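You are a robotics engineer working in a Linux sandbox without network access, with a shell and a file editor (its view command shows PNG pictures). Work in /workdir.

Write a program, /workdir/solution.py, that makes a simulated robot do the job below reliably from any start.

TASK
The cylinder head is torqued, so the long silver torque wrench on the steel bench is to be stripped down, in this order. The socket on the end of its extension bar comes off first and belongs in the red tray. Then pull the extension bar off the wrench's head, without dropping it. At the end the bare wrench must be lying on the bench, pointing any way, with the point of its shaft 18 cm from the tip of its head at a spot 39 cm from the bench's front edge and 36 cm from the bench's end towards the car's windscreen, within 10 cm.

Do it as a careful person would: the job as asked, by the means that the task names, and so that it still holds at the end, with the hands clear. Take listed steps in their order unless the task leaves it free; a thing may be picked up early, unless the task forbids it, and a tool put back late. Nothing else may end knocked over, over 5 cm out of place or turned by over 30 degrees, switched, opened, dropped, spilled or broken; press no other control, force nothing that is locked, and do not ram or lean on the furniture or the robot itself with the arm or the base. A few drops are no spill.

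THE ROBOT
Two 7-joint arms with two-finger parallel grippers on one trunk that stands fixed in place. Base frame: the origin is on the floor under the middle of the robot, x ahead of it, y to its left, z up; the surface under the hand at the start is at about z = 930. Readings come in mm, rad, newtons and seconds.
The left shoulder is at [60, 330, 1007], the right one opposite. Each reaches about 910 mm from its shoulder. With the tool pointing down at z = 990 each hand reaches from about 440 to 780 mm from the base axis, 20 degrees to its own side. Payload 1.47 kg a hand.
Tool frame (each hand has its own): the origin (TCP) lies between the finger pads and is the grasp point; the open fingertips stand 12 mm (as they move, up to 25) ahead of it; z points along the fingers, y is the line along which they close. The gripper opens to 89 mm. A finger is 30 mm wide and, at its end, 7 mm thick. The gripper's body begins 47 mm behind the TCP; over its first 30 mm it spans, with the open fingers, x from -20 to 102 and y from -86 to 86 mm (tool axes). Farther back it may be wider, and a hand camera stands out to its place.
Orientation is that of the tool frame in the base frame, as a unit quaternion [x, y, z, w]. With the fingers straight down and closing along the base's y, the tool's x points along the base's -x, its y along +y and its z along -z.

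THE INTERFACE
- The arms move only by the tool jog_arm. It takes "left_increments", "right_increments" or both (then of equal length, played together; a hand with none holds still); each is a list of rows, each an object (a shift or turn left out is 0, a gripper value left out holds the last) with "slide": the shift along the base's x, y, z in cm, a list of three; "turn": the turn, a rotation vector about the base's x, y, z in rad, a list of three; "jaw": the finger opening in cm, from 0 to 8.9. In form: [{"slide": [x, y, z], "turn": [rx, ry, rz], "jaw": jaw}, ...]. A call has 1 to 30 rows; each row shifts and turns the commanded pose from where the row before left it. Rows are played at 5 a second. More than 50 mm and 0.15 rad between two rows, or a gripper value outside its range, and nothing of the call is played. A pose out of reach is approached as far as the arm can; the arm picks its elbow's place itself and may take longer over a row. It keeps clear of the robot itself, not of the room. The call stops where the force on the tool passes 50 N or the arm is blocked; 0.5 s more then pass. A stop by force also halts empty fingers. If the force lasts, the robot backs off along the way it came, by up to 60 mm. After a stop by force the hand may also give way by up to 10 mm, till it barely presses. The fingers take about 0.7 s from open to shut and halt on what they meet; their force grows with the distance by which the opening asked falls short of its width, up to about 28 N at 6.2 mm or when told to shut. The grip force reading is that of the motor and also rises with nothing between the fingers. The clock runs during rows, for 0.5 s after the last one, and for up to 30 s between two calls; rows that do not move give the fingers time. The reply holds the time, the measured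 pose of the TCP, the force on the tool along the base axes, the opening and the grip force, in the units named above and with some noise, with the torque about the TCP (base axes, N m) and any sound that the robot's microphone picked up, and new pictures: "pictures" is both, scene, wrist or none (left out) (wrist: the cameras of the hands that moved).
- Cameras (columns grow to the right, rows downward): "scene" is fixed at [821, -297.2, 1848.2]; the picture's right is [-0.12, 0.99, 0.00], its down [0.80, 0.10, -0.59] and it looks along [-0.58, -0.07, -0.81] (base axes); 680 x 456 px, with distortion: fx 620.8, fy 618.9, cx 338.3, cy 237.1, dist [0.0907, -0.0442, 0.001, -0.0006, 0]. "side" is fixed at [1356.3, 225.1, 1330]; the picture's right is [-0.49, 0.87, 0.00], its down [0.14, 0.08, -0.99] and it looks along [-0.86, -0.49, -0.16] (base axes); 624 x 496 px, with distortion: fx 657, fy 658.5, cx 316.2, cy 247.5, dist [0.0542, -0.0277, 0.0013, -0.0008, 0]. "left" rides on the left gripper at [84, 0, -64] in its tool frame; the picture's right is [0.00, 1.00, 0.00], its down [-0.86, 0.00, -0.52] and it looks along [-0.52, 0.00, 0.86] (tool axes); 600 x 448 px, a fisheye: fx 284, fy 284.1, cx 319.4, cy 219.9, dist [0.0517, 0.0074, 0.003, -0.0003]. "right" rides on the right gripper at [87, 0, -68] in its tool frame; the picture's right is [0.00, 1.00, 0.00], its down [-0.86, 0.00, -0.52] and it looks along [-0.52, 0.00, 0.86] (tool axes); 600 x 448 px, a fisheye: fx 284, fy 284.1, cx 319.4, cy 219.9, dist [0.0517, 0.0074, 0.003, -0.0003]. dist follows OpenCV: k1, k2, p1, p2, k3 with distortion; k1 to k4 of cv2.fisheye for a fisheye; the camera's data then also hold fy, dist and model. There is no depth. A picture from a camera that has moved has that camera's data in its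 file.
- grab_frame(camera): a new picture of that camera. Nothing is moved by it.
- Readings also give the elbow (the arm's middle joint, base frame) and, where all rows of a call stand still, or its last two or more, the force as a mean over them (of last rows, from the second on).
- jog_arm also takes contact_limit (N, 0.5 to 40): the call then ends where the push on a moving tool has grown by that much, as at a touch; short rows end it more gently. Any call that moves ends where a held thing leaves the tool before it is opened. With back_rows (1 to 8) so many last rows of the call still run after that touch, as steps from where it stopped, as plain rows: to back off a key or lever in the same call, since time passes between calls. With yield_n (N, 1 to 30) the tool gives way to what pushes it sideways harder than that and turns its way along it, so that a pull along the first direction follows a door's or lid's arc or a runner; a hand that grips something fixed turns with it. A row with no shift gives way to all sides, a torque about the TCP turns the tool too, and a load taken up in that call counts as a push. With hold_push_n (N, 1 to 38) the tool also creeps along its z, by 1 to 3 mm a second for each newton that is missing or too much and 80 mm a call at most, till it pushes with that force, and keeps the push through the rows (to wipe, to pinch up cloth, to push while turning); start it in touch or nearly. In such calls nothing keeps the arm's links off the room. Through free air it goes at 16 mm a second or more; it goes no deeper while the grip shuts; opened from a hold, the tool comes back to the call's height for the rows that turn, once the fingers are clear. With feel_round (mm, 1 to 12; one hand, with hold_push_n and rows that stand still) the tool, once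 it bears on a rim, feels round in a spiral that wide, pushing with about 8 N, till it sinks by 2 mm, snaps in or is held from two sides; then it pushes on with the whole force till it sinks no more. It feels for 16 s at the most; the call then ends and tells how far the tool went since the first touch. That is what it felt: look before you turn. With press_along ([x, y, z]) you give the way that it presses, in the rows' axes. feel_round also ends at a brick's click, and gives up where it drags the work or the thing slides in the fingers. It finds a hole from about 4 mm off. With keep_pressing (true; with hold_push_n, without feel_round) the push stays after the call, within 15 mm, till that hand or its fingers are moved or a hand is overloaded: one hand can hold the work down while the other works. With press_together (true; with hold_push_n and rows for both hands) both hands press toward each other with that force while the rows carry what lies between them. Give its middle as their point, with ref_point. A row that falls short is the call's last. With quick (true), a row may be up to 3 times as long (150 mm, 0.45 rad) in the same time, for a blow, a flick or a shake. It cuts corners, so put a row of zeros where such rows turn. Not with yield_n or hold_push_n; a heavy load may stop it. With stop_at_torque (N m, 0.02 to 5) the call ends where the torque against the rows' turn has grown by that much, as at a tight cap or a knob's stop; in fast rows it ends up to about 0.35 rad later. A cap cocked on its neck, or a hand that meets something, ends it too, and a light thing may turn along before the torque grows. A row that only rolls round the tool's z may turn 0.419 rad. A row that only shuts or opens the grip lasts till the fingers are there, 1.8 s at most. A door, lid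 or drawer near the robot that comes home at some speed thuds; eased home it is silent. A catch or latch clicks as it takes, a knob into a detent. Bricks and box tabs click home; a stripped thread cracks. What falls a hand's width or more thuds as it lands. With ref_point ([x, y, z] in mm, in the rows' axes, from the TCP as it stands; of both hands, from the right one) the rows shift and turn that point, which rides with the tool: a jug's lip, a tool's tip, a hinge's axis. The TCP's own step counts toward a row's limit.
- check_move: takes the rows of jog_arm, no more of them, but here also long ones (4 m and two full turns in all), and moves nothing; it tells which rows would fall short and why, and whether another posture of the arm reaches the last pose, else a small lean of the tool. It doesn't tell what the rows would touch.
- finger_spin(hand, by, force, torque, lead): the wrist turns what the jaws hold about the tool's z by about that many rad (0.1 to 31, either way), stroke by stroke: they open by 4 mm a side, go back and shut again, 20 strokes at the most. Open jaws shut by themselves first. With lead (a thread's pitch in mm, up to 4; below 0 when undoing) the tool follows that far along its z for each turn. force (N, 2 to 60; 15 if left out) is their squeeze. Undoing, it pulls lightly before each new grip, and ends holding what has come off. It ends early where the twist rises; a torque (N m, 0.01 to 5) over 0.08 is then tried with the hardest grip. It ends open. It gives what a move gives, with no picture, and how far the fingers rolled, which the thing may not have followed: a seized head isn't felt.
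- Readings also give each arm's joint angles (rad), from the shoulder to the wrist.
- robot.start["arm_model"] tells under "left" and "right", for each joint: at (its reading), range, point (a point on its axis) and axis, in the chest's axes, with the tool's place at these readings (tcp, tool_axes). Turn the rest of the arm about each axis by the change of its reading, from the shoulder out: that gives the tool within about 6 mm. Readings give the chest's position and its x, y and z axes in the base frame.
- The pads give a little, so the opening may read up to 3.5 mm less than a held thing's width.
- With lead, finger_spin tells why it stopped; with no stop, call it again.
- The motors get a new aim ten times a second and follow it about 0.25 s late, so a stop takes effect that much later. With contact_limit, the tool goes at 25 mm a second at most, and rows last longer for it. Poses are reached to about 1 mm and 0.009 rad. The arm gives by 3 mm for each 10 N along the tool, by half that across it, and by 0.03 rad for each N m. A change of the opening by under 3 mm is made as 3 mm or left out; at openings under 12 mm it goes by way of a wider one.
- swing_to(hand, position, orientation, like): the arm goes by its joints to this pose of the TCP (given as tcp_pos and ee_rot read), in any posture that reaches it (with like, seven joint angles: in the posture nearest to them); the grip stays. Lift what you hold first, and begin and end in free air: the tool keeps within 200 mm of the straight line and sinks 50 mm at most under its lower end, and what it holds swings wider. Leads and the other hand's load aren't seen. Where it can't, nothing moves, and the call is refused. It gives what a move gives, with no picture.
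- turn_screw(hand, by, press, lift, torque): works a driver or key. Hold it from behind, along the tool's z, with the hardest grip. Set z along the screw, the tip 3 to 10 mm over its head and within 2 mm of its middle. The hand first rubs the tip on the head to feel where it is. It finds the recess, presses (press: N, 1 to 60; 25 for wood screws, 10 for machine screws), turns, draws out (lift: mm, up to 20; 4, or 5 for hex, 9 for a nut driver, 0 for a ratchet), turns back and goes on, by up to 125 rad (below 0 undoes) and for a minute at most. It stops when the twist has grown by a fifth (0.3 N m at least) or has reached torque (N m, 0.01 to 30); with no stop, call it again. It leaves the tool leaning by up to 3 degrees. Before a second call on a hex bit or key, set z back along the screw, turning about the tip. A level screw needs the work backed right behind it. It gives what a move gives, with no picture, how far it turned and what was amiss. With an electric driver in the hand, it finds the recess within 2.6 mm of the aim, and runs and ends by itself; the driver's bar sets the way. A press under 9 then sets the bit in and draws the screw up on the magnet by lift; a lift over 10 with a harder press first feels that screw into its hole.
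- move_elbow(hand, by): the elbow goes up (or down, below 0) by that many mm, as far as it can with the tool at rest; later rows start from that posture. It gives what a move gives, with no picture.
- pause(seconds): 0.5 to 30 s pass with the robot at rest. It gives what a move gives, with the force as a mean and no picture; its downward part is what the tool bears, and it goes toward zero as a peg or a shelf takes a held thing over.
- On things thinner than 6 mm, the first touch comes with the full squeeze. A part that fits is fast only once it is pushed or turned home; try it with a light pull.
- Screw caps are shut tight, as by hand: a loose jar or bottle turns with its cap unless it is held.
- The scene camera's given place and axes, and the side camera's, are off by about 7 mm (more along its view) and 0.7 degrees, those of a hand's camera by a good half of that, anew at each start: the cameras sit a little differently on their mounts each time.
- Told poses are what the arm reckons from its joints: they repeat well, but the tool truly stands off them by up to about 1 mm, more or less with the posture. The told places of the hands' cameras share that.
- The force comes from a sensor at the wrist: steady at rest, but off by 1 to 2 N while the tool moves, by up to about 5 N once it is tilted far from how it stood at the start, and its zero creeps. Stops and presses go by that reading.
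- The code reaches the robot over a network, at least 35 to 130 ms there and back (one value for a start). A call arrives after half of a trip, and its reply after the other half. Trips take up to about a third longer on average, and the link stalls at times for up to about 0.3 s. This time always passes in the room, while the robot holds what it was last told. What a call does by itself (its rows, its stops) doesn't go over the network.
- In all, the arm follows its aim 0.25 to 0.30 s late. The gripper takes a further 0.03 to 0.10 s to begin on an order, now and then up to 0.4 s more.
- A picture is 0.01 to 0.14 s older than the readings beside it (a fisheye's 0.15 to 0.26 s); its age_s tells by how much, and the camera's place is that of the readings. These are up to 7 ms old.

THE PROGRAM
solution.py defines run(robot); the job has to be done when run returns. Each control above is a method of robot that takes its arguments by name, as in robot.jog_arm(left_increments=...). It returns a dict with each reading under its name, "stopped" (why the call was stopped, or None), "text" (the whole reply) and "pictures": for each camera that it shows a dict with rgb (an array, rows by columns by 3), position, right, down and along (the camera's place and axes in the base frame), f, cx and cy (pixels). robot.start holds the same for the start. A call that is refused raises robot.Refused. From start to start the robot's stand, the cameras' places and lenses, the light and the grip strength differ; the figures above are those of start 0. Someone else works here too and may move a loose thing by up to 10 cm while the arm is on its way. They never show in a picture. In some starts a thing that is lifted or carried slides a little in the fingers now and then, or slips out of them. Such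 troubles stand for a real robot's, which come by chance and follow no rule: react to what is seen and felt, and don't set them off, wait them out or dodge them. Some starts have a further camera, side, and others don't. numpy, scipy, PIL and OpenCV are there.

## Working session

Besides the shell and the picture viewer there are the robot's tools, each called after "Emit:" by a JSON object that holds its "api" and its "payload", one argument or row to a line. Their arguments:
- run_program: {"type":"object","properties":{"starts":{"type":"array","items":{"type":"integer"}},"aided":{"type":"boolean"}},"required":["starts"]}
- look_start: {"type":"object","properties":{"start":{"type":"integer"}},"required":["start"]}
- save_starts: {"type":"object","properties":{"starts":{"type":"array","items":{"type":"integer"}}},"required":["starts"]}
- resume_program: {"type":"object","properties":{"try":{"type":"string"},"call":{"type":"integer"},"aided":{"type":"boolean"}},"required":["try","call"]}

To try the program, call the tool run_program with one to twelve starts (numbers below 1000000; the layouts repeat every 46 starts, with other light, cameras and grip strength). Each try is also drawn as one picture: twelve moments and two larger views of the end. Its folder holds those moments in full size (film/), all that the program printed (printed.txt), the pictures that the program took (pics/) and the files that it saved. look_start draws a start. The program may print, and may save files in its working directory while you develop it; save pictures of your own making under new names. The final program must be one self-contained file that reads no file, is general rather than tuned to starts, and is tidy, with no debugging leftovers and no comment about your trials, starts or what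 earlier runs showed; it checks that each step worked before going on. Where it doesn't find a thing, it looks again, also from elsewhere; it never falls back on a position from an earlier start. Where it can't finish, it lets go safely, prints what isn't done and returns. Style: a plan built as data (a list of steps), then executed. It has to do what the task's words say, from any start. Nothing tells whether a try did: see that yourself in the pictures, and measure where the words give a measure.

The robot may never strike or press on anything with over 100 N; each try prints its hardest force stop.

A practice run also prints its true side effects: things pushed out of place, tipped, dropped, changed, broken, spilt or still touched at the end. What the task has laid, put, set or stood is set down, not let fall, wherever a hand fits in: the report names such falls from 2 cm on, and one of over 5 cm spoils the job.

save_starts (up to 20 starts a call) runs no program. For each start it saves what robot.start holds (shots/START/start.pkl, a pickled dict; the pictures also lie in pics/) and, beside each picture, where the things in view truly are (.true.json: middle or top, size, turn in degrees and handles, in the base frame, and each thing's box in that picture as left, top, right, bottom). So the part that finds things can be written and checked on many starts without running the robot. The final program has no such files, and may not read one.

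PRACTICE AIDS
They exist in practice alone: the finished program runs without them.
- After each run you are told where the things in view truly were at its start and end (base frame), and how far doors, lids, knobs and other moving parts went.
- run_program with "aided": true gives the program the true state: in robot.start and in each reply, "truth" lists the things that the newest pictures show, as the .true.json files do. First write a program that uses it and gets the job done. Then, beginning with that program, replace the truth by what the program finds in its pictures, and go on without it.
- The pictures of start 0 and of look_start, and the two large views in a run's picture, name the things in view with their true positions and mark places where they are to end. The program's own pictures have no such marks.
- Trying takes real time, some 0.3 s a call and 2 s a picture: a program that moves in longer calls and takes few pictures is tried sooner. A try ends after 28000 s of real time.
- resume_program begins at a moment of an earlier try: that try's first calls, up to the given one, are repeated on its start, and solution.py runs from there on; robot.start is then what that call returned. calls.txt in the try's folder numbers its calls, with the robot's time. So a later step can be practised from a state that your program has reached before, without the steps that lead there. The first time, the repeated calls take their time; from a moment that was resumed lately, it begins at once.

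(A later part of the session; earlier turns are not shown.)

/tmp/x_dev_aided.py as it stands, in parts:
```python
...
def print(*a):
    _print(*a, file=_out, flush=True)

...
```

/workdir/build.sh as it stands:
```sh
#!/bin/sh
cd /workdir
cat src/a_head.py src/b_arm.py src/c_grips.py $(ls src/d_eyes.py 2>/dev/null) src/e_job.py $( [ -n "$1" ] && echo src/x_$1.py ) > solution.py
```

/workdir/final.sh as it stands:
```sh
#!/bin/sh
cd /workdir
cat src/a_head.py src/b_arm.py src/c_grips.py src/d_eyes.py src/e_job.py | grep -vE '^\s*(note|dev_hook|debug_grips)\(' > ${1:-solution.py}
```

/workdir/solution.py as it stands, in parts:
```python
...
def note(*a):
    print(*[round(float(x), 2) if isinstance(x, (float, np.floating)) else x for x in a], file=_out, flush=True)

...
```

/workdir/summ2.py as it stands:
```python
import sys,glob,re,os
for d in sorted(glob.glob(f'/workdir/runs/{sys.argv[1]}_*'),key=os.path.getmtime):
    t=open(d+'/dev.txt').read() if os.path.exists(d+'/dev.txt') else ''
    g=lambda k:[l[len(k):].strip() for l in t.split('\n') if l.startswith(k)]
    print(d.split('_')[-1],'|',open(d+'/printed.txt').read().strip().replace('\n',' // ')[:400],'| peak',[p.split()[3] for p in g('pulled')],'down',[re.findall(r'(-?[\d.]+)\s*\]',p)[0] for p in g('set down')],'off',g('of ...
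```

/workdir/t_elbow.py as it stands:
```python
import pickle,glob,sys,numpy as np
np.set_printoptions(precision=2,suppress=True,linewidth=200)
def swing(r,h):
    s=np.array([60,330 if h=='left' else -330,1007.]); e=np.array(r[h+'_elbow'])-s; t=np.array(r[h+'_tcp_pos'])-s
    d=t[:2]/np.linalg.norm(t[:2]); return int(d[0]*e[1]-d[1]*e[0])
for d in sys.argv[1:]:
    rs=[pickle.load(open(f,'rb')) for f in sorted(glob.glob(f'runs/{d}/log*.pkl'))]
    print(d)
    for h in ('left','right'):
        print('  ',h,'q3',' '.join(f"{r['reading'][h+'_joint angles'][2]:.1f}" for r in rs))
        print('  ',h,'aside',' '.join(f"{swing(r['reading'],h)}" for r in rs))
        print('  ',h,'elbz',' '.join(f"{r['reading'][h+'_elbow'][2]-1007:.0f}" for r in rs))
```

Emit:
{"api": "run_program", "payload": {
  "starts": [0,1,2,3,4,5,6,7,9],
  "aided": true
}}

```text
start 0: the program ran to its end; ended at 263 s after 153 calls; force stops 0; side effects: none; picture: runs/028_start0/film.png
truly, at the start (base frame, mm): extension bar middle [425.0, -426.0, 1024.0], turned -135.0 degrees; socket middle [425.0, -427.0, 1091.0], turned -135.0 degrees; red tray middle [230.0, -428.0, 941.0], turned -135.0 degrees; torque wrench middle [315.0, -534.0, 956.0], turned -135.0 degrees; steel bench middle top [389.0, -672.0, 930.0], turned -135.0 degrees; cam bearing cap middle [551.0, -629.0, 941.0], turned -126.0 degrees; cam bearing cap middle [499.0, -696.0, 941.0], turned -139.0 degrees; cam bearing cap middle [617.0, -575.0, 941.0], turned -149.0 degrees; cam bearing cap middle [436.0, -754.0, 941.0], turned -118.0 degrees; torque wrench grip middle [145.0, -704.0, 947.0], turned to 360.0 degrees (shut 0.0, open 2448.0)
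truly, at the end (base frame, mm): extension bar middle [367.0, -308.0, 992.0], turned -117.0 degrees; socket middle [229.0, -430.0, 953.0], turned -136.0 degrees; red tray middle [230.0, -428.0, 941.0], turned -135.0 degrees; torque wrench middle [402.0, -685.0, 956.0], turned -135.0 degrees; steel bench middle top [389.0, -672.0, 930.0], turned -135.0 degrees
truly, parts that move: torque wrench grip turns from 0 (shut) to 2448 (open) degrees: 360 at the start, 360 to 360 on the way, 360 at the end
Done.

start 1: the program ran to its end; ended at 268 s after 154 calls; force stops 0; side effects: none; picture: runs/028_start1/film.png
truly, at the start (base frame, mm): extension bar middle [355.0, 495.0, 1024.0], turned -45.0 degrees; socket middle [356.0, 496.0, 1091.0], turned -45.0 degrees; red tray middle [357.0, 302.0, 941.0], turned -46.0 degrees; torque wrench middle [463.0, 386.0, 956.0], turned -45.0 degrees; steel bench middle top [601.0, 460.0, 930.0], turned -45.0 degrees
truly, at the end (base frame, mm): extension bar middle [294.0, 617.0, 992.0], turned -24.0 degrees; socket middle [358.0, 301.0, 953.0], turned -45.0 degrees; red tray middle [357.0, 302.0, 941.0], turned -46.0 degrees; torque wrench middle [610.0, 476.0, 956.0], turned -45.0 degrees; steel bench middle top [601.0, 460.0, 930.0], turned -45.0 degrees
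truly, parts that move: torque wrench grip turns from 0 (shut) to 2448 (open) degrees: 360 at the start, 360 to 360 on the way, 360 at the end
Done.

start 2: the program ran to its end; ended at 279 s after 165 calls; force stops 0; side effects: none; picture: runs/028_start2/film.png
truly, at the start (base frame, mm): extension bar middle [601.0, 49.0, 1024.0], turned -90.0 degrees; socket middle [602.0, 49.0, 1091.0], turned -90.0 degrees; red tray middle [465.0, -90.0, 941.0], turned -90.0 degrees; torque wrench middle [600.0, -105.0, 956.0], turned -90.0 degrees; steel bench middle top [750.0, -150.0, 930.0], turned -90.0 degrees; torque wrench grip middle [600.0, -346.0, 947.0], turned to 360.0 degrees (shut 0.0, open 2448.0)
truly, at the end (base frame, mm): extension bar middle [543.0, 168.0, 992.0], turned -81.0 degrees; socket middle [463.0, -90.0, 953.0], turned -91.0 degrees; red tray middle [465.0, -90.0, 941.0], turned -90.0 degrees; torque wrench middle [750.0, -153.0, 955.0], turned -102.0 degrees; steel bench middle top [750.0, -150.0, 930.0], turned -90.0 degrees
truly, parts that move: torque wrench grip turns from 0 (shut) to 2448 (open) degrees: 360 at the start, 360 to 360.1 on the way, 360.1 at the end
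Done.

start 3: the program ran to its end; ended at 577 s after 285 calls; force stops 0; side effects: socket was dropped, not set down; picture: runs/028_start3/film.png
truly, at the start (base frame, mm): extension bar middle [425.0, -426.0, 1024.0], turned -135.0 degrees; socket middle [425.0, -427.0, 1091.0], turned -135.0 degrees; red tray middle [230.0, -428.0, 941.0], turned -135.0 degrees; torque wrench middle [315.0, -534.0, 956.0], turned -135.0 degrees; steel bench middle top [389.0, -672.0, 930.0], turned -135.0 degrees
truly, at the end (base frame, mm): extension bar middle [463.0, -404.0, 1024.0], turned -136.0 degrees; socket middle [319.0, -432.0, 942.0], turned -74.0 degrees; red tray middle [227.0, -425.0, 941.0], turned -133.0 degrees; torque wrench middle [351.0, -510.0, 956.0], turned -136.0 degrees; steel bench middle top [389.0, -672.0, 930.0], turned -135.0 degrees
truly, parts that move: torque wrench grip turns from 0 (shut) to 2448 (open) degrees: 360 at the start, 360 to 360 on the way, 360 at the end
put_socket: the held thing left the tool
The socket has slipped out of the fingers.
regain_socket: the fingers had no room to get at the socket
regain_socket: the fingers had no room to get at the socket
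regain_socket: the fingers had no room to get at the socket
regain_socket: the fingers had no room to get at the socket
Not done: put the socket in the red tray; pull the extension bar off the wrench; lay the wrench at its spot; look the work over and take the hands clear

start 4: the program ran to its end; ended at 327 s after 198 calls; force stops 0; side effects: none; picture: runs/028_start4/film.png
truly, at the start (base frame, mm): extension bar middle [355.0, 495.0, 1024.0], turned -45.0 degrees; socket middle [356.0, 496.0, 1091.0], turned -45.0 degrees; red tray middle [358.0, 302.0, 941.0], turned -46.0 degrees; torque wrench middle [463.0, 386.0, 956.0], turned -45.0 degrees; steel bench middle top [601.0, 460.0, 930.0], turned -45.0 degrees
truly, at the end (base frame, mm): extension bar middle [234.0, 437.0, 992.0], turned -43.0 degrees; socket middle [363.0, 311.0, 953.0], turned -43.0 degrees; red tray middle [358.0, 302.0, 941.0], turned -46.0 degrees; torque wrench middle [600.0, 472.0, 956.0], turned -45.0 degrees; steel bench middle top [601.0, 460.0, 930.0], turned -45.0 degrees
truly, parts that move: torque wrench grip turns from 0 (shut) to 2448 (open) degrees: 360 at the start, 360 to 360 on the way, 360 at the end
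put_socket: laid by dev
The socket has slipped out of the fingers.
Done.

start 5: the program ran to its end; ended at 340 s after 214 calls; force stops 0; side effects: none; picture: runs/028_start5/film.png
truly, at the start (base frame, mm): extension bar middle [601.0, 49.0, 1024.0], turned -90.0 degrees; socket middle [602.0, 49.0, 1091.0], turned -90.0 degrees; red tray middle [465.0, -90.0, 941.0], turned -90.0 degrees; torque wrench middle [600.0, -105.0, 956.0], turned -90.0 degrees; steel bench middle top [750.0, -150.0, 930.0], turned -90.0 degrees; torque wrench grip middle [600.0, -346.0, 947.0], turned to 360.0 degrees (shut 0.0, open 2448.0)
truly, at the end (base frame, mm): extension bar middle [544.0, 171.0, 992.0], turned -81.0 degrees; socket middle [467.0, -91.0, 945.0], turned -5.0 degrees; red tray middle [465.0, -90.0, 941.0], turned -90.0 degrees; torque wrench middle [732.0, -145.0, 956.0], turned -102.0 degrees; steel bench middle top [750.0, -150.0, 930.0], turned -90.0 degrees
truly, parts that move: torque wrench grip turns from 0 (shut) to 2448 (open) degrees: 360 at the start, 360 to 360.1 on the way, 360.1 at the end
put_socket: laid by dev
The socket has slipped out of the fingers.
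Done.

start 6: the program ran to its end; ended at 327 s after 197 calls; force stops 0; side effects: none; picture: runs/028_start6/film.png
truly, at the start (base frame, mm): extension bar middle [425.0, -426.0, 1024.0], turned -135.0 degrees; socket middle [425.0, -427.0, 1091.0], turned -135.0 degrees; red tray middle [230.0, -428.0, 941.0], turned -135.0 degrees; torque wrench middle [315.0, -534.0, 956.0], turned -135.0 degrees; steel bench middle top [389.0, -672.0, 930.0], turned -135.0 degrees
truly, at the end (base frame, mm): extension bar middle [366.0, -307.0, 992.0], turned -116.0 degrees; socket middle [236.0, -434.0, 953.0], turned -136.0 degrees; red tray middle [230.0, -428.0, 941.0], turned -135.0 degrees; torque wrench middle [419.0, -658.0, 956.0], turned -135.0 degrees; steel bench middle top [389.0, -672.0, 930.0], turned -135.0 degrees
truly, parts that move: torque wrench grip turns from 0 (shut) to 2448 (open) degrees: 360 at the start, 360 to 360 on the way, 360 at the end
put_socket: laid by dev
The socket has slipped out of the fingers.
Done.

start 7: the program ran to its end; ended at 429 s after 250 calls; force stops 0; side effects: none; picture: runs/028_start7/film.png
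truly, at the start (base frame, mm): extension bar middle [355.0, 495.0, 1024.0], turned -45.0 degrees; socket middle [356.0, 496.0, 1091.0], turned -45.0 degrees; red tray middle [355.0, 306.0, 941.0], turned -47.0 degrees; torque wrench middle [463.0, 386.0, 956.0], turned -45.0 degrees; steel bench middle top [601.0, 460.0, 930.0], turned -45.0 degrees
truly, at the end (base frame, mm): extension bar middle [235.0, 647.0, 992.0], turned -24.0 degrees; socket middle [356.0, 306.0, 953.0], turned -44.0 degrees; red tray middle [355.0, 306.0, 941.0], turned -47.0 degrees; torque wrench middle [575.0, 468.0, 956.0], turned -45.0 degrees; steel bench middle top [601.0, 460.0, 930.0], turned -45.0 degrees
truly, parts that move: torque wrench grip turns from 0 (shut) to 2448 (open) degrees: 360 at the start, 360 to 360 on the way, 360 at the end
put_socket: laid by dev
The socket has slipped out of the fingers.
regain_socket: the fingers had no room to get at the socket
Done.

start 9: the program ran to its end; ended at 336 s after 196 calls; force stops 0; side effects: none; picture: runs/028_start9/film.png
truly, at the start (base frame, mm): extension bar middle [425.0, -426.0, 1024.0], turned -135.0 degrees; socket middle [425.0, -427.0, 1091.0], turned -135.0 degrees; red tray middle [230.0, -428.0, 941.0], turned -135.0 degrees; torque wrench middle [315.0, -534.0, 956.0], turned -135.0 degrees; steel bench middle top [389.0, -672.0, 930.0], turned -135.0 degrees
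truly, at the end (base frame, mm): extension bar middle [548.0, -369.0, 992.0], turned -125.0 degrees; socket middle [237.0, -435.0, 953.0], turned -36.0 degrees; red tray middle [230.0, -428.0, 941.0], turned -135.0 degrees; torque wrench middle [409.0, -671.0, 956.0], turned -136.0 degrees; steel bench middle top [389.0, -672.0, 930.0], turned -135.0 degrees
truly, parts that move: torque wrench grip turns from 0 (shut) to 2448 (open) degrees: 360 at the start, 360 to 360 on the way, 360 at the end
put_socket: the held thing left the tool
The socket has slipped out of the fingers.
Done.
```

```bash
cd /workdir && python3 t_elbow.py 028_start0 028_start1 028_start2 028_start3 028_start7 028_start9 | grep -v q3 | cut -c1-330; python3 summ2.py 028 | cut -c1-250; grep -h "^standing\|^tray\|^wrench\|^grips\|^unmoved\|stand at" runs/028_start[012]/dev.txt | cut -c1-80 | paste -sd'|' | fold -w 250; grep "SOCKET\|^lying\|MOVED.*socket" runs/028_start3/dev.txt | cut -c1-150
```

```text
028_start0
   left aside -17 -17 -94 -94 75 75 17 18 18 62 62 30 -43 -43 -43 -43 -1 -1 -43 -43 -43 -43 -43 -43 -43 -43 -43
   left elbz 257 257 251 251 253 253 257 257 257 214 214 291 256 256 256 256 218 218 256 256 256 256 256 256 256 256 256
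   right aside 31 31 -47 -47 119 119 -26 33 -15 18 18 62 -41 -53 39 -49 3 3 -65 40 -42 -31 9 -11 0 -13 41
   right elbz 256 256 255 255 246 246 271 293 295 297 297 197 261 270 293 291 293 293 268 294 293 285 284 290 278 278 260
028_start1
   left aside 3 3 -76 -76 94 94 25 63 -52 -16 -16 -123 -30 -6 33 -65 -17 -17 -49 56 -41 -13 -8 -5 5 -10 -16
   left elbz 258 258 253 253 251 251 264 282 284 294 294 252 261 265 287 282 296 296 263 285 289 297 297 297 280 280 261
   right aside 13 13 -66 -66 98 98 -4 -4 -4 -48 -48 -51 -38 -38 -38 -38 0 0 -38 -38 -38 -38 -38 -38 -38 -38 -38
   right elbz 258 258 255 255 249 249 258 258 258 200 200 287 257 257 257 257 214 214 256 256 256 256 256 256 256 256 256
028_start2
   left aside 1 1 -79 -79 89 89 -7 17 -4 48 48 -20 -41 -79 17 -1 35 35 -13 27 6 -41 -41 -64 26 9 -42
   left elbz 258 258 252 252 251 251 296 284 283 255 255 297 256 279 285 285 260 260 296 275 274 256 256 285 266 268 256
   right aside -36 -36 -117 -117 52 52 -52 -52 -52 -9 -9 -52 74 -41 -41 -41 -62 -62 -40 -41 -41 0 -22 -40 -40 -38 28
   right elbz 256 256 246 246 256 256 255 255 255 293 293 286 277 256 256 256 255 255 257 257 257 296 259 257 257 257 282
028_start3
   left aside -5 -5 -82 -82 84 84 27 27 27 62 62 -64 -64 -141 -141 24 24 -28 -28 -28 -28 -28 -28 -28 -28 -28 -28 -28 -28 -28 -28 -28 -28 -28 -28 -28 -28 -28 -28 -28 -28 -28 -28 -28 -28 -28 -28 -28 -28 -28 -28 -28 -28 -28 -28 -28 -27 -27 -27 -27 -27
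   left elbz 258 258 253 253 252 252 257 257 257 214 214 254 254 242 242 258 258 256 256 256 256 256 256 256 256 256 256 256 256 256 256 256 256 256 256 256 256 256 256 256 256 256 256 256 256 256 256 256 256 256 256 256 256 256 256 256 256 256 256 256 256
   right aside -24 -24 -104 -104 62 62 -24 23 -31 8 8 63 63 -17 -17 148 148 36 15 -46 65 43 32 -24 -42 13 15 -2 8 58 -78 -2 2 13 -3 6 39 74 -7 63 -25 -16 76 60 24 -30 8 -52 22 -29 -9 13 -37 42 29 48 3 13 63 20 -30
   right elbz 257 257 249 249 254 254 271 295 294 298 298 254 254 258 258 239 239 257 281 276 260 271 294 294 283 279 296 297 253 272 269 261 279 296 297 290 275 288 297 251 281 278 256 272 296 296 287 273 297 296 254 278 276 260 275 294 298 288 273 297 296
028_start7
   left aside 23 23 -57 -57 111 111 43 54 -63 -24 -24 -64 -64 -141 -141 25 25 -13 21 -33 -17 5 60 -61 -5 -34 57 -58 12 40 -25 7 -46 14 36 14 -48 -1 -1 -14 44 -22 4 -15 -1 4 -8 -6
   left elbz 258 258 256 256 248 248 263 284 282 294 294 254 254 241 241 257 257 256 297 295 259 266 283 283 298 281 276 276 251 294 295 258 262 261 280 283 278 295 295 282 281 284 298 294 296 291 291 261
   right aside -28 -28 -105 -105 61 61 -46 -46 -46 -49 -49 -13 -13 -92 -92 74 74 -29 -29 -29 -29 -29 -29 -29 -29 -29 -29 -29 -29 -29 -29 -29 -29 -29 -29 -29 -29 0 0 -40 -40 -40 -40 -40 -40 -40 -40 -40
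   right elbz 257 257 249 249 255 255 256 256 256 198 198 258 258 251 251 252 252 257 257 257 257 257 257 257 257 257 257 257 257 257 257 257 257 257 257 257 257 208 208 256 256 256 256 256 256 256 256 256
028_start9
   left aside -7 -7 -86 -86 81 81 25 25 25 62 62 15 15 -63 -63 104 104 46 46 46 46 46 46 46 46 46 -2 -2 41 41 41 41 41 41 41 40 40
   left elbz 258 258 251 251 252 252 257 257 257 214 214 257 257 255 255 249 249 256 256 256 256 256 256 256 256 256 218 218 257 257 257 257 257 257 257 257 257
   right aside 11 11 -69 -69 96 96 -44 42 -39 4 4 6 6 -72 -72 92 92 -17 54 -23 48 63 37 17 63 -29 2 2 -49 25 -47 -35 8 -13 0 -15 27
   right elbz 257 257 254 254 250 250 271 293 293 298 298 258 258 254 254 250 250 256 274 278 260 253 262 272 289 294 294 294 271 296 292 284 284 289 276 277 262
start1 | Done. | peak ['0', '0'] down ['0.9', '0.1'] off ['23.19'] short 0
start2 | Done. | peak ['0', '0'] down ['-0.9', '-0.1'] off ['3.14'] short 0
start0 | Done. | peak ['0', '0'] down ['0.2', '-0.1'] off ['14.94'] short 0
start4 | put_socket: laid by dev // The socket has slipped out of the fingers. // Done. | peak ['0', '0'] down ['-1.9', '-0.5'] off ['14.2'] short 0
start5 | put_socket: laid by dev // The socket has slipped out of the fingers. // Done. | peak ['0', '0'] down ['-2.6', '-0.5'] off ['14.31'] short 0
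start6 | put_socket: laid by dev // The socket has slipped out of the fingers. // Done. | peak ['0', '0'] down ['-2.8', '-1.'] off ['21.38'] short 0
start9 | put_socket: the held thing left the tool // The socket has slipped out of the fingers. // Done. | peak ['0', '0'] down ['-1.9', '-0.5'] off ['16.76'] short 0
start7 | put_socket: laid by dev // The socket has slipped out of the fingers. // regain_socket: the fingers had no room to get at the socket // Done. | peak ['0', '0'] down ['-1.8', '-0.5'] off ['29.75'] short 0
start3 | put_socket: the held thing left the tool // The socket has slipped out of the fingers. // regain_socket: the fingers had no room to get at the socket // regain_socket: the fingers had no room to get at the socket // regain_socket: the finger
tray 1.68|wrench 0.43 [ 423.54 -426.84] -135.78|wrench 0.54 [ 425.97 -425.77] -135.2|grips left [-28.   4.] 0.07 right [-75.  90.] 0.0|unmoved 0.5|tray 1.63|tray 1.65|standing 0.75|wrench 0.51 [ 427.54 -426.64] -135.54|grips left [18. 26.] 0.23 right
 [ 30. 102.] 0.02|unmoved 1.0|stand at [ 367.54 -306.64 1024.  ]|wrench 0.52 [ 426.34 -428.28] -135.2|unmoved 1.0|wrench 0.5 [ 511.9  -574.73] -135.03|tray 1.66|standing 0.74|tray 1.64|wrench 0.36 [354.96 493.05] -45.2|wrench 0.48 [354.4  495.54] -45
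.31|grips right [22.  9.] 0.25 left [60. 90.] 0.0|unmoved 1.58|tray 1.64|tray 1.67|standing 0.54|wrench 0.41 [353.86 495.74] -45.2|grips right [ 8. 31.] 0.66 left [ 75. 102.] 0.02|unmoved 0.0|stand at [ 293.86  615.74 1024.  ]|wrench 0.44 [352.75 495
.02] -44.91|unmoved 2.24|wrench 0.41 [499.94 584.05] -44.11|tray 1.66|standing 0.55|tray 1.73|wrench 0.47 [601.5  48.5] -90.11|wrench 0.48 [602.54  48.99] -90.52|grips right [22.  4.] 0.2 left [-60.  50.] 0.24|unmoved 0.0|tray 1.69|tray 1.68|standing
 0.66|wrench 0.42 [601.47  50.  ] -89.94|grips right [57. 26.] 0.17 left [-30.  66.] 0.09|unmoved 4.0|stand at [ 541.47  170.   1024.  ]|wrench 0.45 [601.2   51.01] -89.77|unmoved 3.35|wrench 0.33 [782.07   0.6 ] -102.01|tray 1.68|standing 0.64
   MOVED 112.4 socket [425.0, -427.0, 1091.0] -> [319.0, -432.0, 942.0] -74.0 90
lying 0.58 [ 317.92 -436.21  947.  ] 0.0
SOCKET GRIP 0.0 None None
lying 0.59 [ 318.92 -436.71  947.  ] 0.0
SOCKET GRIP 0.0 None None
lying 0.61 [ 318.42 -437.21  947.  ] 0.0
SOCKET GRIP 0.0 None None
lying 0.6 [ 317.92 -436.21  947.  ] 0.0
SOCKET GRIP 0.0 None None
```

```bash
cd /workdir && for r in 016 021 022 023 024 025 026 027 028; do echo -n "$r: "; grep -h "^wrench" runs/${r}_*/dev.txt | awk '{print $2}' | sort -n | head -9 | paste -sd' '; done; for r in 026 027 028; do echo -n "$r: "; grep -h "^standing" runs/${r}_*/dev.txt | awk '{print $2}' | sort -n | paste -sd' '; done; for d in runs/02[5-8]_*; do n=$(grep -c "^wrench 0.3[0-5]" $d/dev.txt); [ $n -gt 0 ] && echo $d $(grep "^wrench 0.3[0-5]" $d/dev.txt); done
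```

```text
016: 0.36 0.36 0.37 0.38 0.39 0.4 0.41 0.42 0.42
021: 0.17 0.17 0.18 0.18 0.18 0.19 0.19 0.19 0.19
022: 0.33 0.33 0.33 0.34 0.35 0.36 0.37 0.37 0.38
023: 0.37 0.38 0.4 0.42 0.43 0.45 0.46 0.46 0.46
024: 0.36 0.36 0.37 0.4 0.42 0.43 0.44 0.44 0.45
025: 0.37 0.38 0.4 0.4 0.42 0.43 0.43 0.44 0.44
026: 0.37 0.37 0.37 0.38 0.39 0.41 0.41 0.42 0.43
027: 0.36 0.39 0.42 0.42 0.44 0.44 0.45 0.46 0.47
028: 0.33 0.36 0.36 0.37 0.41 0.41 0.42 0.42 0.43
026: 0.08 0.08 0.11 0.12 0.13 0.14 0.2 0.21 0.23 0.23 0.23 0.24 0.24 0.24 0.24 0.24 0.24 0.24 0.25 0.25 0.25 0.29 0.61 0.61 0.64 0.67 0.67 0.68 0.68 0.69 0.7
027: 0.66 0.67 0.69 0.69 0.7 0.7
028: 0.15 0.15 0.19 0.19 0.2 0.24 0.25 0.54 0.55 0.59 0.6 0.6 0.6 0.62 0.63 0.63 0.64 0.64 0.65 0.66 0.69 0.7 0.72 0.73 0.74 0.75
runs/028_start2 wrench 0.33 [782.07 0.6 ] -102.01
```

```bash
cd /workdir
./final.sh && wc -l solution.py && python3 - <<'E'
import ast,re
s=open('/workdir/solution.py').read(); compile(s,'s','exec')
print('long', [i+1 for i,l in enumerate(s.split('\n')) if len(l)>120])
print('dev', re.findall(r'note\(|dev_hook|debug|open\(|pickle|truth|trial|start \d', s))
t=ast.parse(s)
names=[n.name for n in ast.walk(t) if isinstance(n,(ast.FunctionDef,ast.ClassDef))]+[x.id for n in t.body if isinstance(n,ast.Assign) for g in n.targets for x in ast.walk(g) if isinstance(x,ast.Name)]+[a.asname or a.name for n in t.body if isinstance(n,(ast.Import,ast.ImportFrom)) for a in n.names]
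print('unused',[n for n in set(names) if len(re.findall(r'\b'+n+r'\b',s))<2])
ns={}; exec(s,ns); print('run' in ns)
E
python3 -m pyflakes solution.py 2>&1 | head; diff <(cat src_ctx6/[a-e]_*.py) <(cat src/[a-e]_*.py) | grep '^>' | grep -v "note(" | cut -c1-125
```

```text
1483 solution.py
long []
dev []
unused []
True
python3.13: No module named pyflakes
> from itertools import chain, combinations, product
> # Finger openings, the play round a thing in a tight place, and the shut fingertips' lower corner in the tool frame.
> OPEN, AJAR, SNUG = 89.0, 46.0, 12.0
>         """How awkward postures are: near a limit, stretched, elbow aside, wrist over the shoulder or near the bench."""
>         room, wrist = np.minimum(q - self.low, self.high - q), points[:, 4] - self.shoulder
>         return (3 * short_of(room, 0.6).sum(1) ** 2 + 3 * short_of(650 - np.linalg.norm(wrist, axis=1), 30) ** 2
>                 + 0.5 * q[:, 2] ** 2 + 4 * short_of(np.linalg.norm(wrist[:, :2], axis=1), 150) ** 2
>     def raise_elbow(self, hand):
>         """As the hand turns to and fro, the elbow creeps aside and down towards the bench."""
>         self.reading = self.robot.move_elbow(hand=hand, by=150)
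> 
> def socket_grip(hands, hand, point, lying, obstacles):
>     """A grip on the loose socket, and the socket as it is then held: by its sides, or else by its ends."""
>     by_ends = replace(SOCKET, width=SOCKET.top - SOCKET.foot)
>     ways = ([(SOCKET, degree_range(0, 345, 15))] if lying is None
>             else [(SOCKET, lying + degrees(0, 180)), (by_ends, lying + degrees(90, 270))])
>     for part, yaws in ways:
>         choices = list(product(yaws, (0, -9, 9), degree_range(45, 120, 15)))
>         routes = [from_above(Pose(point + shift * heading(yaw), yaw, pitch)) for yaw, shift, pitch in choices]
>         costs = np.array([(pitch - np.pi / 2) ** 2 + (shift / 16) ** 2 for _, shift, pitch in choices])
>         grips = ranked_grips(hands, hand, routes, part.width + SNUG, obstacles, costs)
>         if grips:
>             return part, grips[0]
>     return None, None
> 
> 
>     return (above_bench(foot + moves[scores.argmax()], 0), None) if scores.max() > 0.39 else None
>         self.stray = np.empty((0, 4))       # the socket while it lies astray, as a ball
>         choices = [(share, pitch) for share in (1.0, 0.6, 0.2) for pitch in degree_range(45, 105, 10)]
>         self.hands.raise_elbow(hand)
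>         tree = spatial.KDTree(np.vstack([taken, self.tray.rim(), self.standing[:, :3], self.stray[:, :3]])[:, :2])
>             self.hands.set_jaw(hand, jaw)
>         hands.set_jaw(hand, self.carried.width + 20)
>         """Look closely where the socket was last seen, then wherever the bench has changed since the start."""
>         changes = (place for sweep in SWEEPS for place in find_changes(self.overview, self.sweep(*sweep), self.bench))
>         for place in chain(self.stray[:, :3], changes):
>             found = find_socket([self.look_at(place, skew) for skew in degrees(0, -70, 70)], place, 30)
>             if found and min(level_distance(found[0], ball) for ball in self.wrench.balls()) > 20:
>                 self.stray = np.array([[*above_bench(found[0], 20), 20]])
>                 return found
>         around = np.vstack([self.tray.balls(), self.wrench.balls(self.top)])
>         part, grip = socket_grip(self.hands, hand, point, lying, around)
>         if grip is None and in_tray:
>         if grip is None:
>             if balls_gap(self.stray, self.wrench.balls()) < 80:
>                 self.study_wrench()
>                 self.shift_wrench()
>             raise Trouble("the fingers had no room to get at the socket")
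>         self.hands.go(hand, self.aloft(hand), grip.route[0])
>         self.take(hand, grip.route, part.width, part.width + SNUG)
>         self.pull, self.carried, self.stray = grip, part, self.stray[:0]
>         around = np.vstack([hands.balls(other(hand)), self.standing, self.stray, self.tray.balls()])
>     def shift_wrench(self):
>         """Move the wrench to where both hands can get at it, with its bar well away from a stray socket."""
>         for ball in self.stray:
>             costs += [12 * short_of(level_distance(place.drive, ball), 150) ** 2 for place in places]
> 
>     def bring_within_reach(self):
>         if not self.grips_for(self.wrench, self.mounted[-1]):
>             self.shift_wrench()
```

```bash
cd /workdir && cat > faults.txt <<'E'
{3:("pull slip",1),4:("pull slip",2),7:("wrench slip",0.5),8:("wrench slip",0.3),
 9:("fake tray",2,"put_socket",60,-30),11:("move wrench",3,"line_up",90,-30,0),10:("move wrench",3,"line_up",60,70,10),
 12:("move wrench",1,"line_up",40,-80,0),14:("move wrench",1,"line_up",50,-70,-8),13:("move wrench",1,"line_up",70,50,0)}
E
./build.sh fault && echo ok
```

```text
ok
```

Emit:
{"api": "run_program", "payload": {
  "starts": [3,4,7,8,9,10,11,12,13,14],
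  "aided": true
}}

```text
start 3: the program ran to its end; ended at 352 s after 189 calls; force stops 0; side effects: none; picture: runs/029_start3/film.png
truly, at the start (base frame, mm): extension bar middle [425.0, -426.0, 1024.0], turned -135.0 degrees; socket middle [425.0, -427.0, 1091.0], turned -135.0 degrees; red tray middle [230.0, -428.0, 941.0], turned -135.0 degrees; torque wrench middle [315.0, -534.0, 956.0], turned -135.0 degrees; steel bench middle top [389.0, -672.0, 930.0], turned -135.0 degrees
truly, at the end (base frame, mm): extension bar middle [548.0, -365.0, 992.0], turned -125.0 degrees; socket middle [232.0, -431.0, 953.0], turned -136.0 degrees; red tray middle [230.0, -428.0, 941.0], turned -135.0 degrees; torque wrench middle [404.0, -685.0, 956.0], turned -135.0 degrees; steel bench middle top [389.0, -672.0, 930.0], turned -135.0 degrees
truly, parts that move: torque wrench grip turns from 0 (shut) to 2448 (open) degrees: 360 at the start, 360 to 360 on the way, 360 at the end
pull_apart: the fingers slipped off the extension bar
Done.

start 4: the program ran to its end; ended at 324 s after 189 calls; force stops 0; side effects: none; picture: runs/029_start4/film.png
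truly, at the start (base frame, mm): extension bar middle [355.0, 495.0, 1024.0], turned -45.0 degrees; socket middle [356.0, 496.0, 1091.0], turned -45.0 degrees; red tray middle [358.0, 302.0, 941.0], turned -46.0 degrees; torque wrench middle [463.0, 386.0, 956.0], turned -45.0 degrees; steel bench middle top [601.0, 460.0, 930.0], turned -45.0 degrees
truly, at the end (base frame, mm): extension bar middle [236.0, 438.0, 992.0], turned -44.0 degrees; socket middle [359.0, 301.0, 953.0], turned -67.0 degrees; red tray middle [358.0, 302.0, 941.0], turned -46.0 degrees; torque wrench middle [598.0, 474.0, 956.0], turned -45.0 degrees; steel bench middle top [601.0, 460.0, 930.0], turned -45.0 degrees
truly, parts that move: torque wrench grip turns from 0 (shut) to 2448 (open) degrees: 360 at the start, 360 to 360 on the way, 360 at the end
pull_apart: the fingers slipped off the socket
Done.

start 7: the program ran to its end; ended at 261 s after 153 calls; force stops 0; side effects: none; picture: runs/029_start7/film.png
truly, at the start (base frame, mm): extension bar middle [355.0, 495.0, 1024.0], turned -45.0 degrees; socket middle [356.0, 496.0, 1091.0], turned -45.0 degrees; red tray middle [355.0, 306.0, 941.0], turned -47.0 degrees; torque wrench middle [463.0, 386.0, 956.0], turned -45.0 degrees; steel bench middle top [601.0, 460.0, 930.0], turned -45.0 degrees
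truly, at the end (base frame, mm): extension bar middle [234.0, 557.0, 992.0], turned -23.0 degrees; socket middle [355.0, 304.0, 953.0], turned -45.0 degrees; red tray middle [355.0, 306.0, 941.0], turned -47.0 degrees; torque wrench middle [543.0, 442.0, 955.0], turned -44.0 degrees; steel bench middle top [601.0, 460.0, 930.0], turned -45.0 degrees; torque wrench reverse lever middle [442.0, 526.0, 936.0], turned to 27.6 degrees (shut -28.0, open 28.0)
truly, parts that move: torque wrench grip turns from 0 (shut) to 2448 (open) degrees: 360 at the start, 357.5 to 360 on the way, 357.5 at the end; torque wrench reverse lever turns from -28 (shut) to 28 (open) degrees: 27.6 at the start, 27.6 to 27.6 on the way, 27.6 at the end
lay_wrench_at_spot: the held thing left the tool
Done.

start 8: the program ran to its end; ended at 330 s after 195 calls; force stops 0; side effects: none; picture: runs/029_start8/film.png
truly, at the start (base frame, mm): extension bar middle [601.0, 49.0, 1024.0], turned -90.0 degrees; socket middle [602.0, 49.0, 1091.0], turned -90.0 degrees; red tray middle [465.0, -90.0, 941.0], turned -90.0 degrees; torque wrench middle [600.0, -105.0, 956.0], turned -90.0 degrees; steel bench middle top [750.0, -150.0, 930.0], turned -90.0 degrees
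truly, at the end (base frame, mm): extension bar middle [546.0, 172.0, 992.0], turned -82.0 degrees; socket middle [463.0, -90.0, 953.0], turned -91.0 degrees; red tray middle [465.0, -90.0, 941.0], turned -90.0 degrees; torque wrench middle [723.0, -142.0, 956.0], turned -92.0 degrees; steel bench middle top [750.0, -150.0, 930.0], turned -90.0 degrees
truly, parts that move: torque wrench grip turns from 0 (shut) to 2448 (open) degrees: 360 at the start, 360 to 361.6 on the way, 361.6 at the end
lay_wrench_at_spot: the held thing left the tool
Done.

start 9: the program ran to its end; ended at 265 s after 156 calls; force stops 0; side effects: none; picture: runs/029_start9/film.png
truly, at the start (base frame, mm): extension bar middle [425.0, -426.0, 1024.0], turned -135.0 degrees; socket middle [425.0, -427.0, 1091.0], turned -135.0 degrees; red tray middle [230.0, -428.0, 941.0], turned -135.0 degrees; torque wrench middle [315.0, -534.0, 956.0], turned -135.0 degrees; steel bench middle top [389.0, -672.0, 930.0], turned -135.0 degrees
truly, at the end (base frame, mm): extension bar middle [486.0, -309.0, 992.0], turned -118.0 degrees; socket middle [231.0, -430.0, 953.0], turned -135.0 degrees; red tray middle [230.0, -428.0, 941.0], turned -135.0 degrees; torque wrench middle [407.0, -674.0, 956.0], turned -136.0 degrees; steel bench middle top [389.0, -672.0, 930.0], turned -135.0 degrees
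truly, parts that move: torque wrench grip turns from 0 (shut) to 2448 (open) degrees: 360 at the start, 360 to 360 on the way, 360 at the end
put_socket: the tray is not where it was
Done.

start 10: the program ran to its end; ended at 396 s after 214 calls; force stops 0; side effects: none; picture: runs/029_start10/film.png
truly, at the start (base frame, mm): extension bar middle [355.0, 495.0, 1024.0], turned -45.0 degrees; socket middle [356.0, 496.0, 1091.0], turned -45.0 degrees; red tray middle [356.0, 305.0, 941.0], turned -47.0 degrees; torque wrench middle [463.0, 386.0, 956.0], turned -45.0 degrees; steel bench middle top [601.0, 460.0, 930.0], turned -45.0 degrees; cam bearing cap middle [558.0, 622.0, 941.0], turned -36.0 degrees; cam bearing cap middle [504.0, 688.0, 941.0], turned -59.0 degrees; cam bearing cap middle [626.0, 569.0, 941.0], turned -49.0 degrees; cam bearing cap middle [684.0, 507.0, 941.0], turned -28.0 degrees; torque wrench grip middle [633.0, 215.0, 947.0], turned to 360.0 degrees (shut 0.0, open 2448.0)
truly, at the end (base frame, mm): extension bar middle [251.0, 639.0, 992.0], turned -23.0 degrees; socket middle [355.0, 305.0, 953.0], turned -45.0 degrees; red tray middle [356.0, 305.0, 941.0], turned -47.0 degrees; torque wrench middle [581.0, 445.0, 956.0], turned -56.0 degrees; steel bench middle top [601.0, 460.0, 930.0], turned -45.0 degrees
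truly, parts that move: torque wrench grip turns from 0 (shut) to 2448 (open) degrees: 360 at the start, 360 to 360.1 on the way, 360.1 at the end
line_up: the wrench is not where it was
Done.

start 11: the program ran to its end; ended at 443 s after 250 calls; force stops 0; side effects: none; picture: runs/029_start11/film.png
truly, at the start (base frame, mm): extension bar middle [601.0, 49.0, 1024.0], turned -90.0 degrees; socket middle [602.0, 49.0, 1091.0], turned -90.0 degrees; red tray middle [465.0, -90.0, 941.0], turned -90.0 degrees; torque wrench middle [600.0, -105.0, 956.0], turned -90.0 degrees; steel bench middle top [750.0, -150.0, 930.0], turned -90.0 degrees
truly, at the end (base frame, mm): extension bar middle [679.0, 202.0, 992.0], turned -78.0 degrees; socket middle [466.0, -89.0, 953.0], turned -91.0 degrees; red tray middle [465.0, -90.0, 941.0], turned -90.0 degrees; torque wrench middle [734.0, -145.0, 955.0], turned -92.0 degrees; steel bench middle top [750.0, -150.0, 930.0], turned -90.0 degrees
truly, parts that move: torque wrench grip turns from 0 (shut) to 2448 (open) degrees: 360 at the start, 360 to 360.1 on the way, 360 at the end
line_up: the wrench is not where it was
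Done.

start 12: the program ran to its end; ended at 371 s after 239 calls; force stops 0; side effects: none; picture: runs/029_start12/film.png
truly, at the start (base frame, mm): extension bar middle [425.0, -426.0, 1024.0], turned -135.0 degrees; socket middle [425.0, -427.0, 1091.0], turned -135.0 degrees; red tray middle [230.0, -428.0, 941.0], turned -135.0 degrees; torque wrench middle [315.0, -534.0, 956.0], turned -135.0 degrees; steel bench middle top [389.0, -672.0, 930.0], turned -135.0 degrees; cam bearing cap middle [551.0, -629.0, 941.0], turned -126.0 degrees
truly, at the end (base frame, mm): extension bar middle [527.0, -420.0, 947.0], turned -136.0 degrees; socket middle [573.0, -468.0, 943.0], turned -136.0 degrees; red tray middle [230.0, -428.0, 941.0], turned -135.0 degrees; torque wrench middle [369.0, -480.0, 949.0], turned -136.0 degrees; steel bench middle top [389.0, -672.0, 930.0], turned -135.0 degrees; torque wrench reverse lever middle [446.0, -374.0, 954.0], turned to 28.0 degrees (shut -28.0, open 28.0)
truly, parts that move: torque wrench grip turns from 0 (shut) to 2448 (open) degrees: 360 at the start, 360 to 360.1 on the way, 360.1 at the end; torque wrench reverse lever turns from -28 (shut) to 28 (open) degrees: 28 at the start, 28 to 28 on the way, 28 at the end
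line_up: the wrench is not where it was
bring_within_reach: the wrench was not found
survey: the bench, the tray and the wrench were not all found
survey: the bench, the tray and the wrench were not all found
survey: the bench, the tray and the wrench were not all found
survey: the bench, the tray and the wrench were not all found
Not done: find the bench, the tray and the wrench; pull the socket off the extension bar; put the socket in the red tray; pull the extension bar off the wrench; lay the wrench at its spot; look the work over and take the hands clear

start 13: the program ran to its end; ended at 403 s after 215 calls; force stops 0; side effects: none; picture: runs/029_start13/film.png
truly, at the start (base frame, mm): extension bar middle [355.0, 495.0, 1024.0], turned -45.0 degrees; socket middle [356.0, 496.0, 1091.0], turned -45.0 degrees; red tray middle [356.0, 305.0, 941.0], turned -47.0 degrees; torque wrench middle [463.0, 386.0, 956.0], turned -45.0 degrees; steel bench middle top [601.0, 460.0, 930.0], turned -45.0 degrees; cam bearing cap middle [558.0, 622.0, 941.0], turned -36.0 degrees; cam bearing cap middle [504.0, 688.0, 941.0], turned -59.0 degrees; cam bearing cap middle [626.0, 569.0, 941.0], turned -49.0 degrees
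truly, at the end (base frame, mm): extension bar middle [184.0, 489.0, 992.0], turned -30.0 degrees; socket middle [356.0, 306.0, 953.0], turned -106.0 degrees; red tray middle [356.0, 305.0, 941.0], turned -47.0 degrees; torque wrench middle [581.0, 448.0, 956.0], turned -57.0 degrees; steel bench middle top [601.0, 460.0, 930.0], turned -45.0 degrees
truly, parts that move: torque wrench grip turns from 0 (shut) to 2448 (open) degrees: 360 at the start, 360 to 360 on the way, 360 at the end
line_up: the wrench is not where it was
Done.

start 14: the program ran to its end; ended at 410 s after 231 calls; force stops 0; side effects: none; picture: runs/029_start14/film.png
truly, at the start (base frame, mm): extension bar middle [601.0, 49.0, 1024.0], turned -90.0 degrees; socket middle [602.0, 49.0, 1091.0], turned -90.0 degrees; red tray middle [465.0, -90.0, 941.0], turned -90.0 degrees; torque wrench middle [600.0, -105.0, 956.0], turned -90.0 degrees; steel bench middle top [750.0, -150.0, 930.0], turned -90.0 degrees; torque wrench grip middle [600.0, -346.0, 947.0], turned to 360.0 degrees (shut 0.0, open 2448.0)
truly, at the end (base frame, mm): extension bar middle [537.0, 158.0, 992.0], turned -83.0 degrees; socket middle [465.0, -92.0, 953.0], turned -90.0 degrees; red tray middle [465.0, -90.0, 941.0], turned -90.0 degrees; torque wrench middle [739.0, -151.0, 956.0], turned -103.0 degrees; steel bench middle top [750.0, -150.0, 930.0], turned -90.0 degrees
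truly, parts that move: torque wrench grip turns from 0 (shut) to 2448 (open) degrees: 360 at the start, 360 to 360.1 on the way, 360.1 at the end
line_up: the wrench is not where it was
Done.
```

```bash
cd /workdir && grep -v "pull \|leans\|^elbow\|^   ->" runs/029_start12/dev.txt | sed 's/np.float64//g' | cut -c1-330 | sed -n 14,75p
```

```text
-- 22 back_off
-- 22 study_wrench
   pic 6 right
   pic 7 right
   pic 8 right
shaft 1.08
wrench 0.54 [ 424.96 -426.48] -135.37
-- 41 bring_within_reach
-- 41 set_upright
-- 41 choose_grips
grips left [-28.   4.] 0.07 right [-75.  90.] 0.0
-- 41 line_up
carry right [ 314.66 -535.37  959.  ] [ 354.66 -615.37  999.  ] [224.63 224.63  90.  ]
   pic 9 right
unmoved 1.58
took 21.1 [-0.6  0.8  0.3]
lowered [ 355.2 -616.   958.9] [-3.2  3.  -1.1]
MOVED BY DEV
   MOVED 87.3 extension bar [425.0, -426.0, 1024.0] -> [467.0, -509.0, 1024.0] -136.0 1
   MOVED 87.3 socket [425.0, -427.0, 1091.0] -> [468.0, -510.0, 1091.0] -136.0 1
   MOVED 87.3 torque wrench [315.0, -534.0, 956.0] -> [356.0, -616.0, 956.0] -136.0 1
   pic 10 left
   pic 11 right
unmoved 93.45
-- 88 back_off
-- 97 study_wrench
   pic 12 right
   pic 13 right
   pic 14 right
shaft 0.93
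wrench 0.49 [ 467.15 -510.32] -136.4
-- 117 bring_within_reach
places [(array([ 467.15, -360.32]), (1.15)), (array([ 467.15, -360.32]), (1.24)), (array([ 497.15, -360.32]), (1.36)), (array([ 407.15, -420.32]), (2.4)), (array([ 467.15, -390.32]), (1.45)), (array([ 437.15, -420.32]), (1.67))]
carry right [ 354.91 -617.22  959.  ] [ 357.54 -469.93  999.  ] [403.6 405.   90. ]
   pic 15 right
unmoved 1.5
took 21.1 [-0.3  0.7  0.7]
lowered [ 358.2 -470.8  959.5] [-4.   1.7  0.2]
   MOVED 159.0 extension bar [467.0, -509.0, 1024.0] -> [527.0, -420.0, 947.0] -136.0 94
   MOVED 159.0 socket [468.0, -510.0, 1091.0] -> [573.0, -468.0, 943.0] -136.0 94
   MOVED 159.0 torque wrench [356.0, -616.0, 956.0] -> [369.0, -480.0, 949.0] -136.0 94
   pic 16 right
   pic 17 right
   pic 18 right
shaft 1.12
wrench 0.24 [ 469.59 -371.63] -135.94
-- 171 back_off
-- 171 survey
   pic 19 left
   pic 20 right
   pic 21 left
   pic 22 right
   pic 23 left
   pic 24 right
bench 1.61
tray 1.69
shaft 1.14
wrench 0.15 [ 467.02 -381.85] -136.92
   pic 25 left
   pic 26 right
   pic 27 left
   pic 28 right
```

View /workdir/runs/029_start12/film.png

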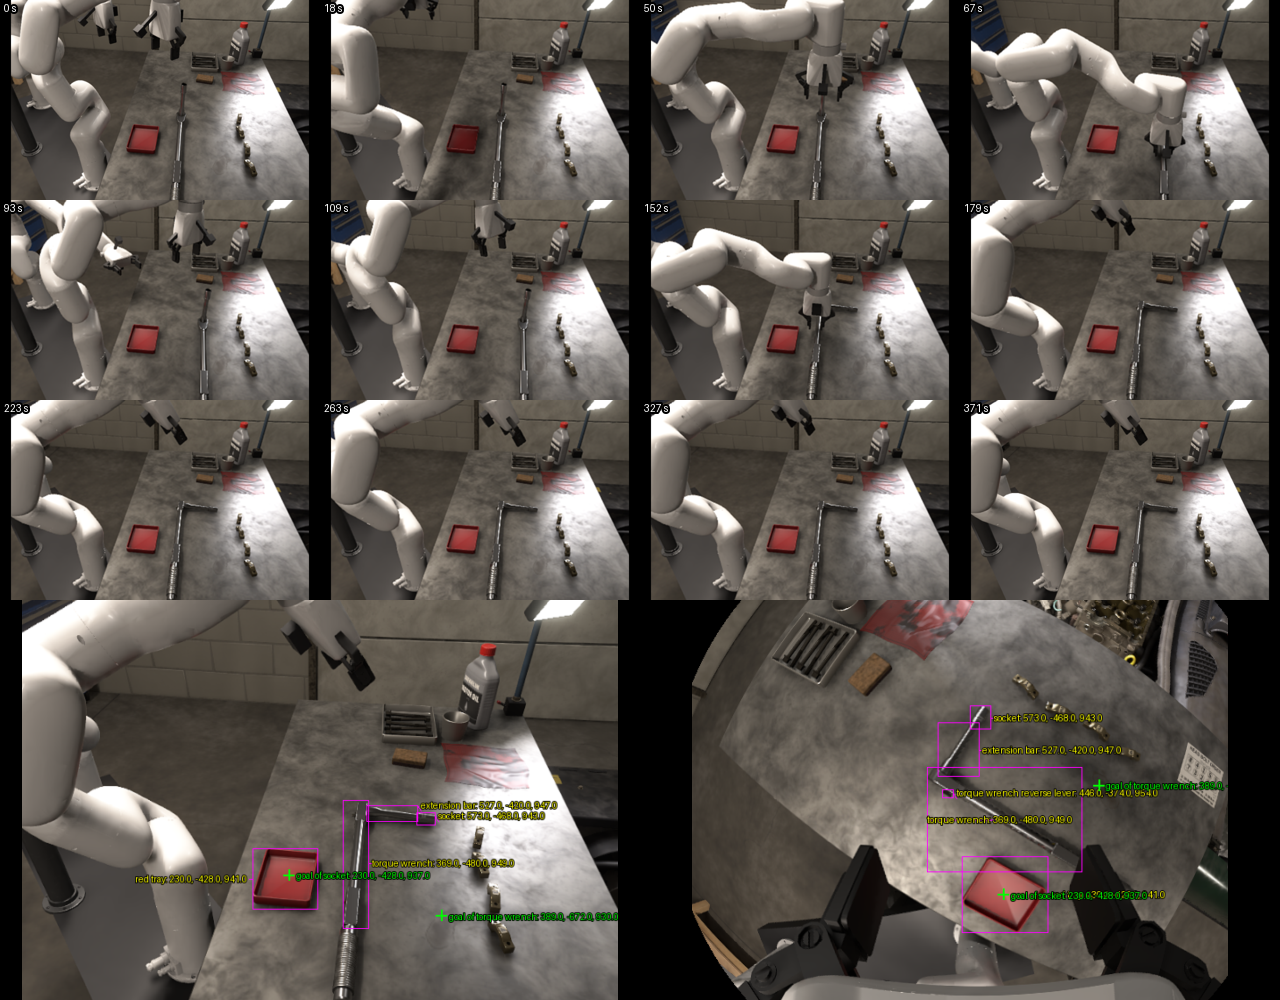

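```bash
cd /workdir && ./final.sh && cp solution.py final_v3.py && python3 -c "
s=open('solution.py').read(); exec(s); print(len(s.split(chr(10))), callable(run), 'note(' in s, 'dev_hook' in s)"
```

```text
1484 True False False
```

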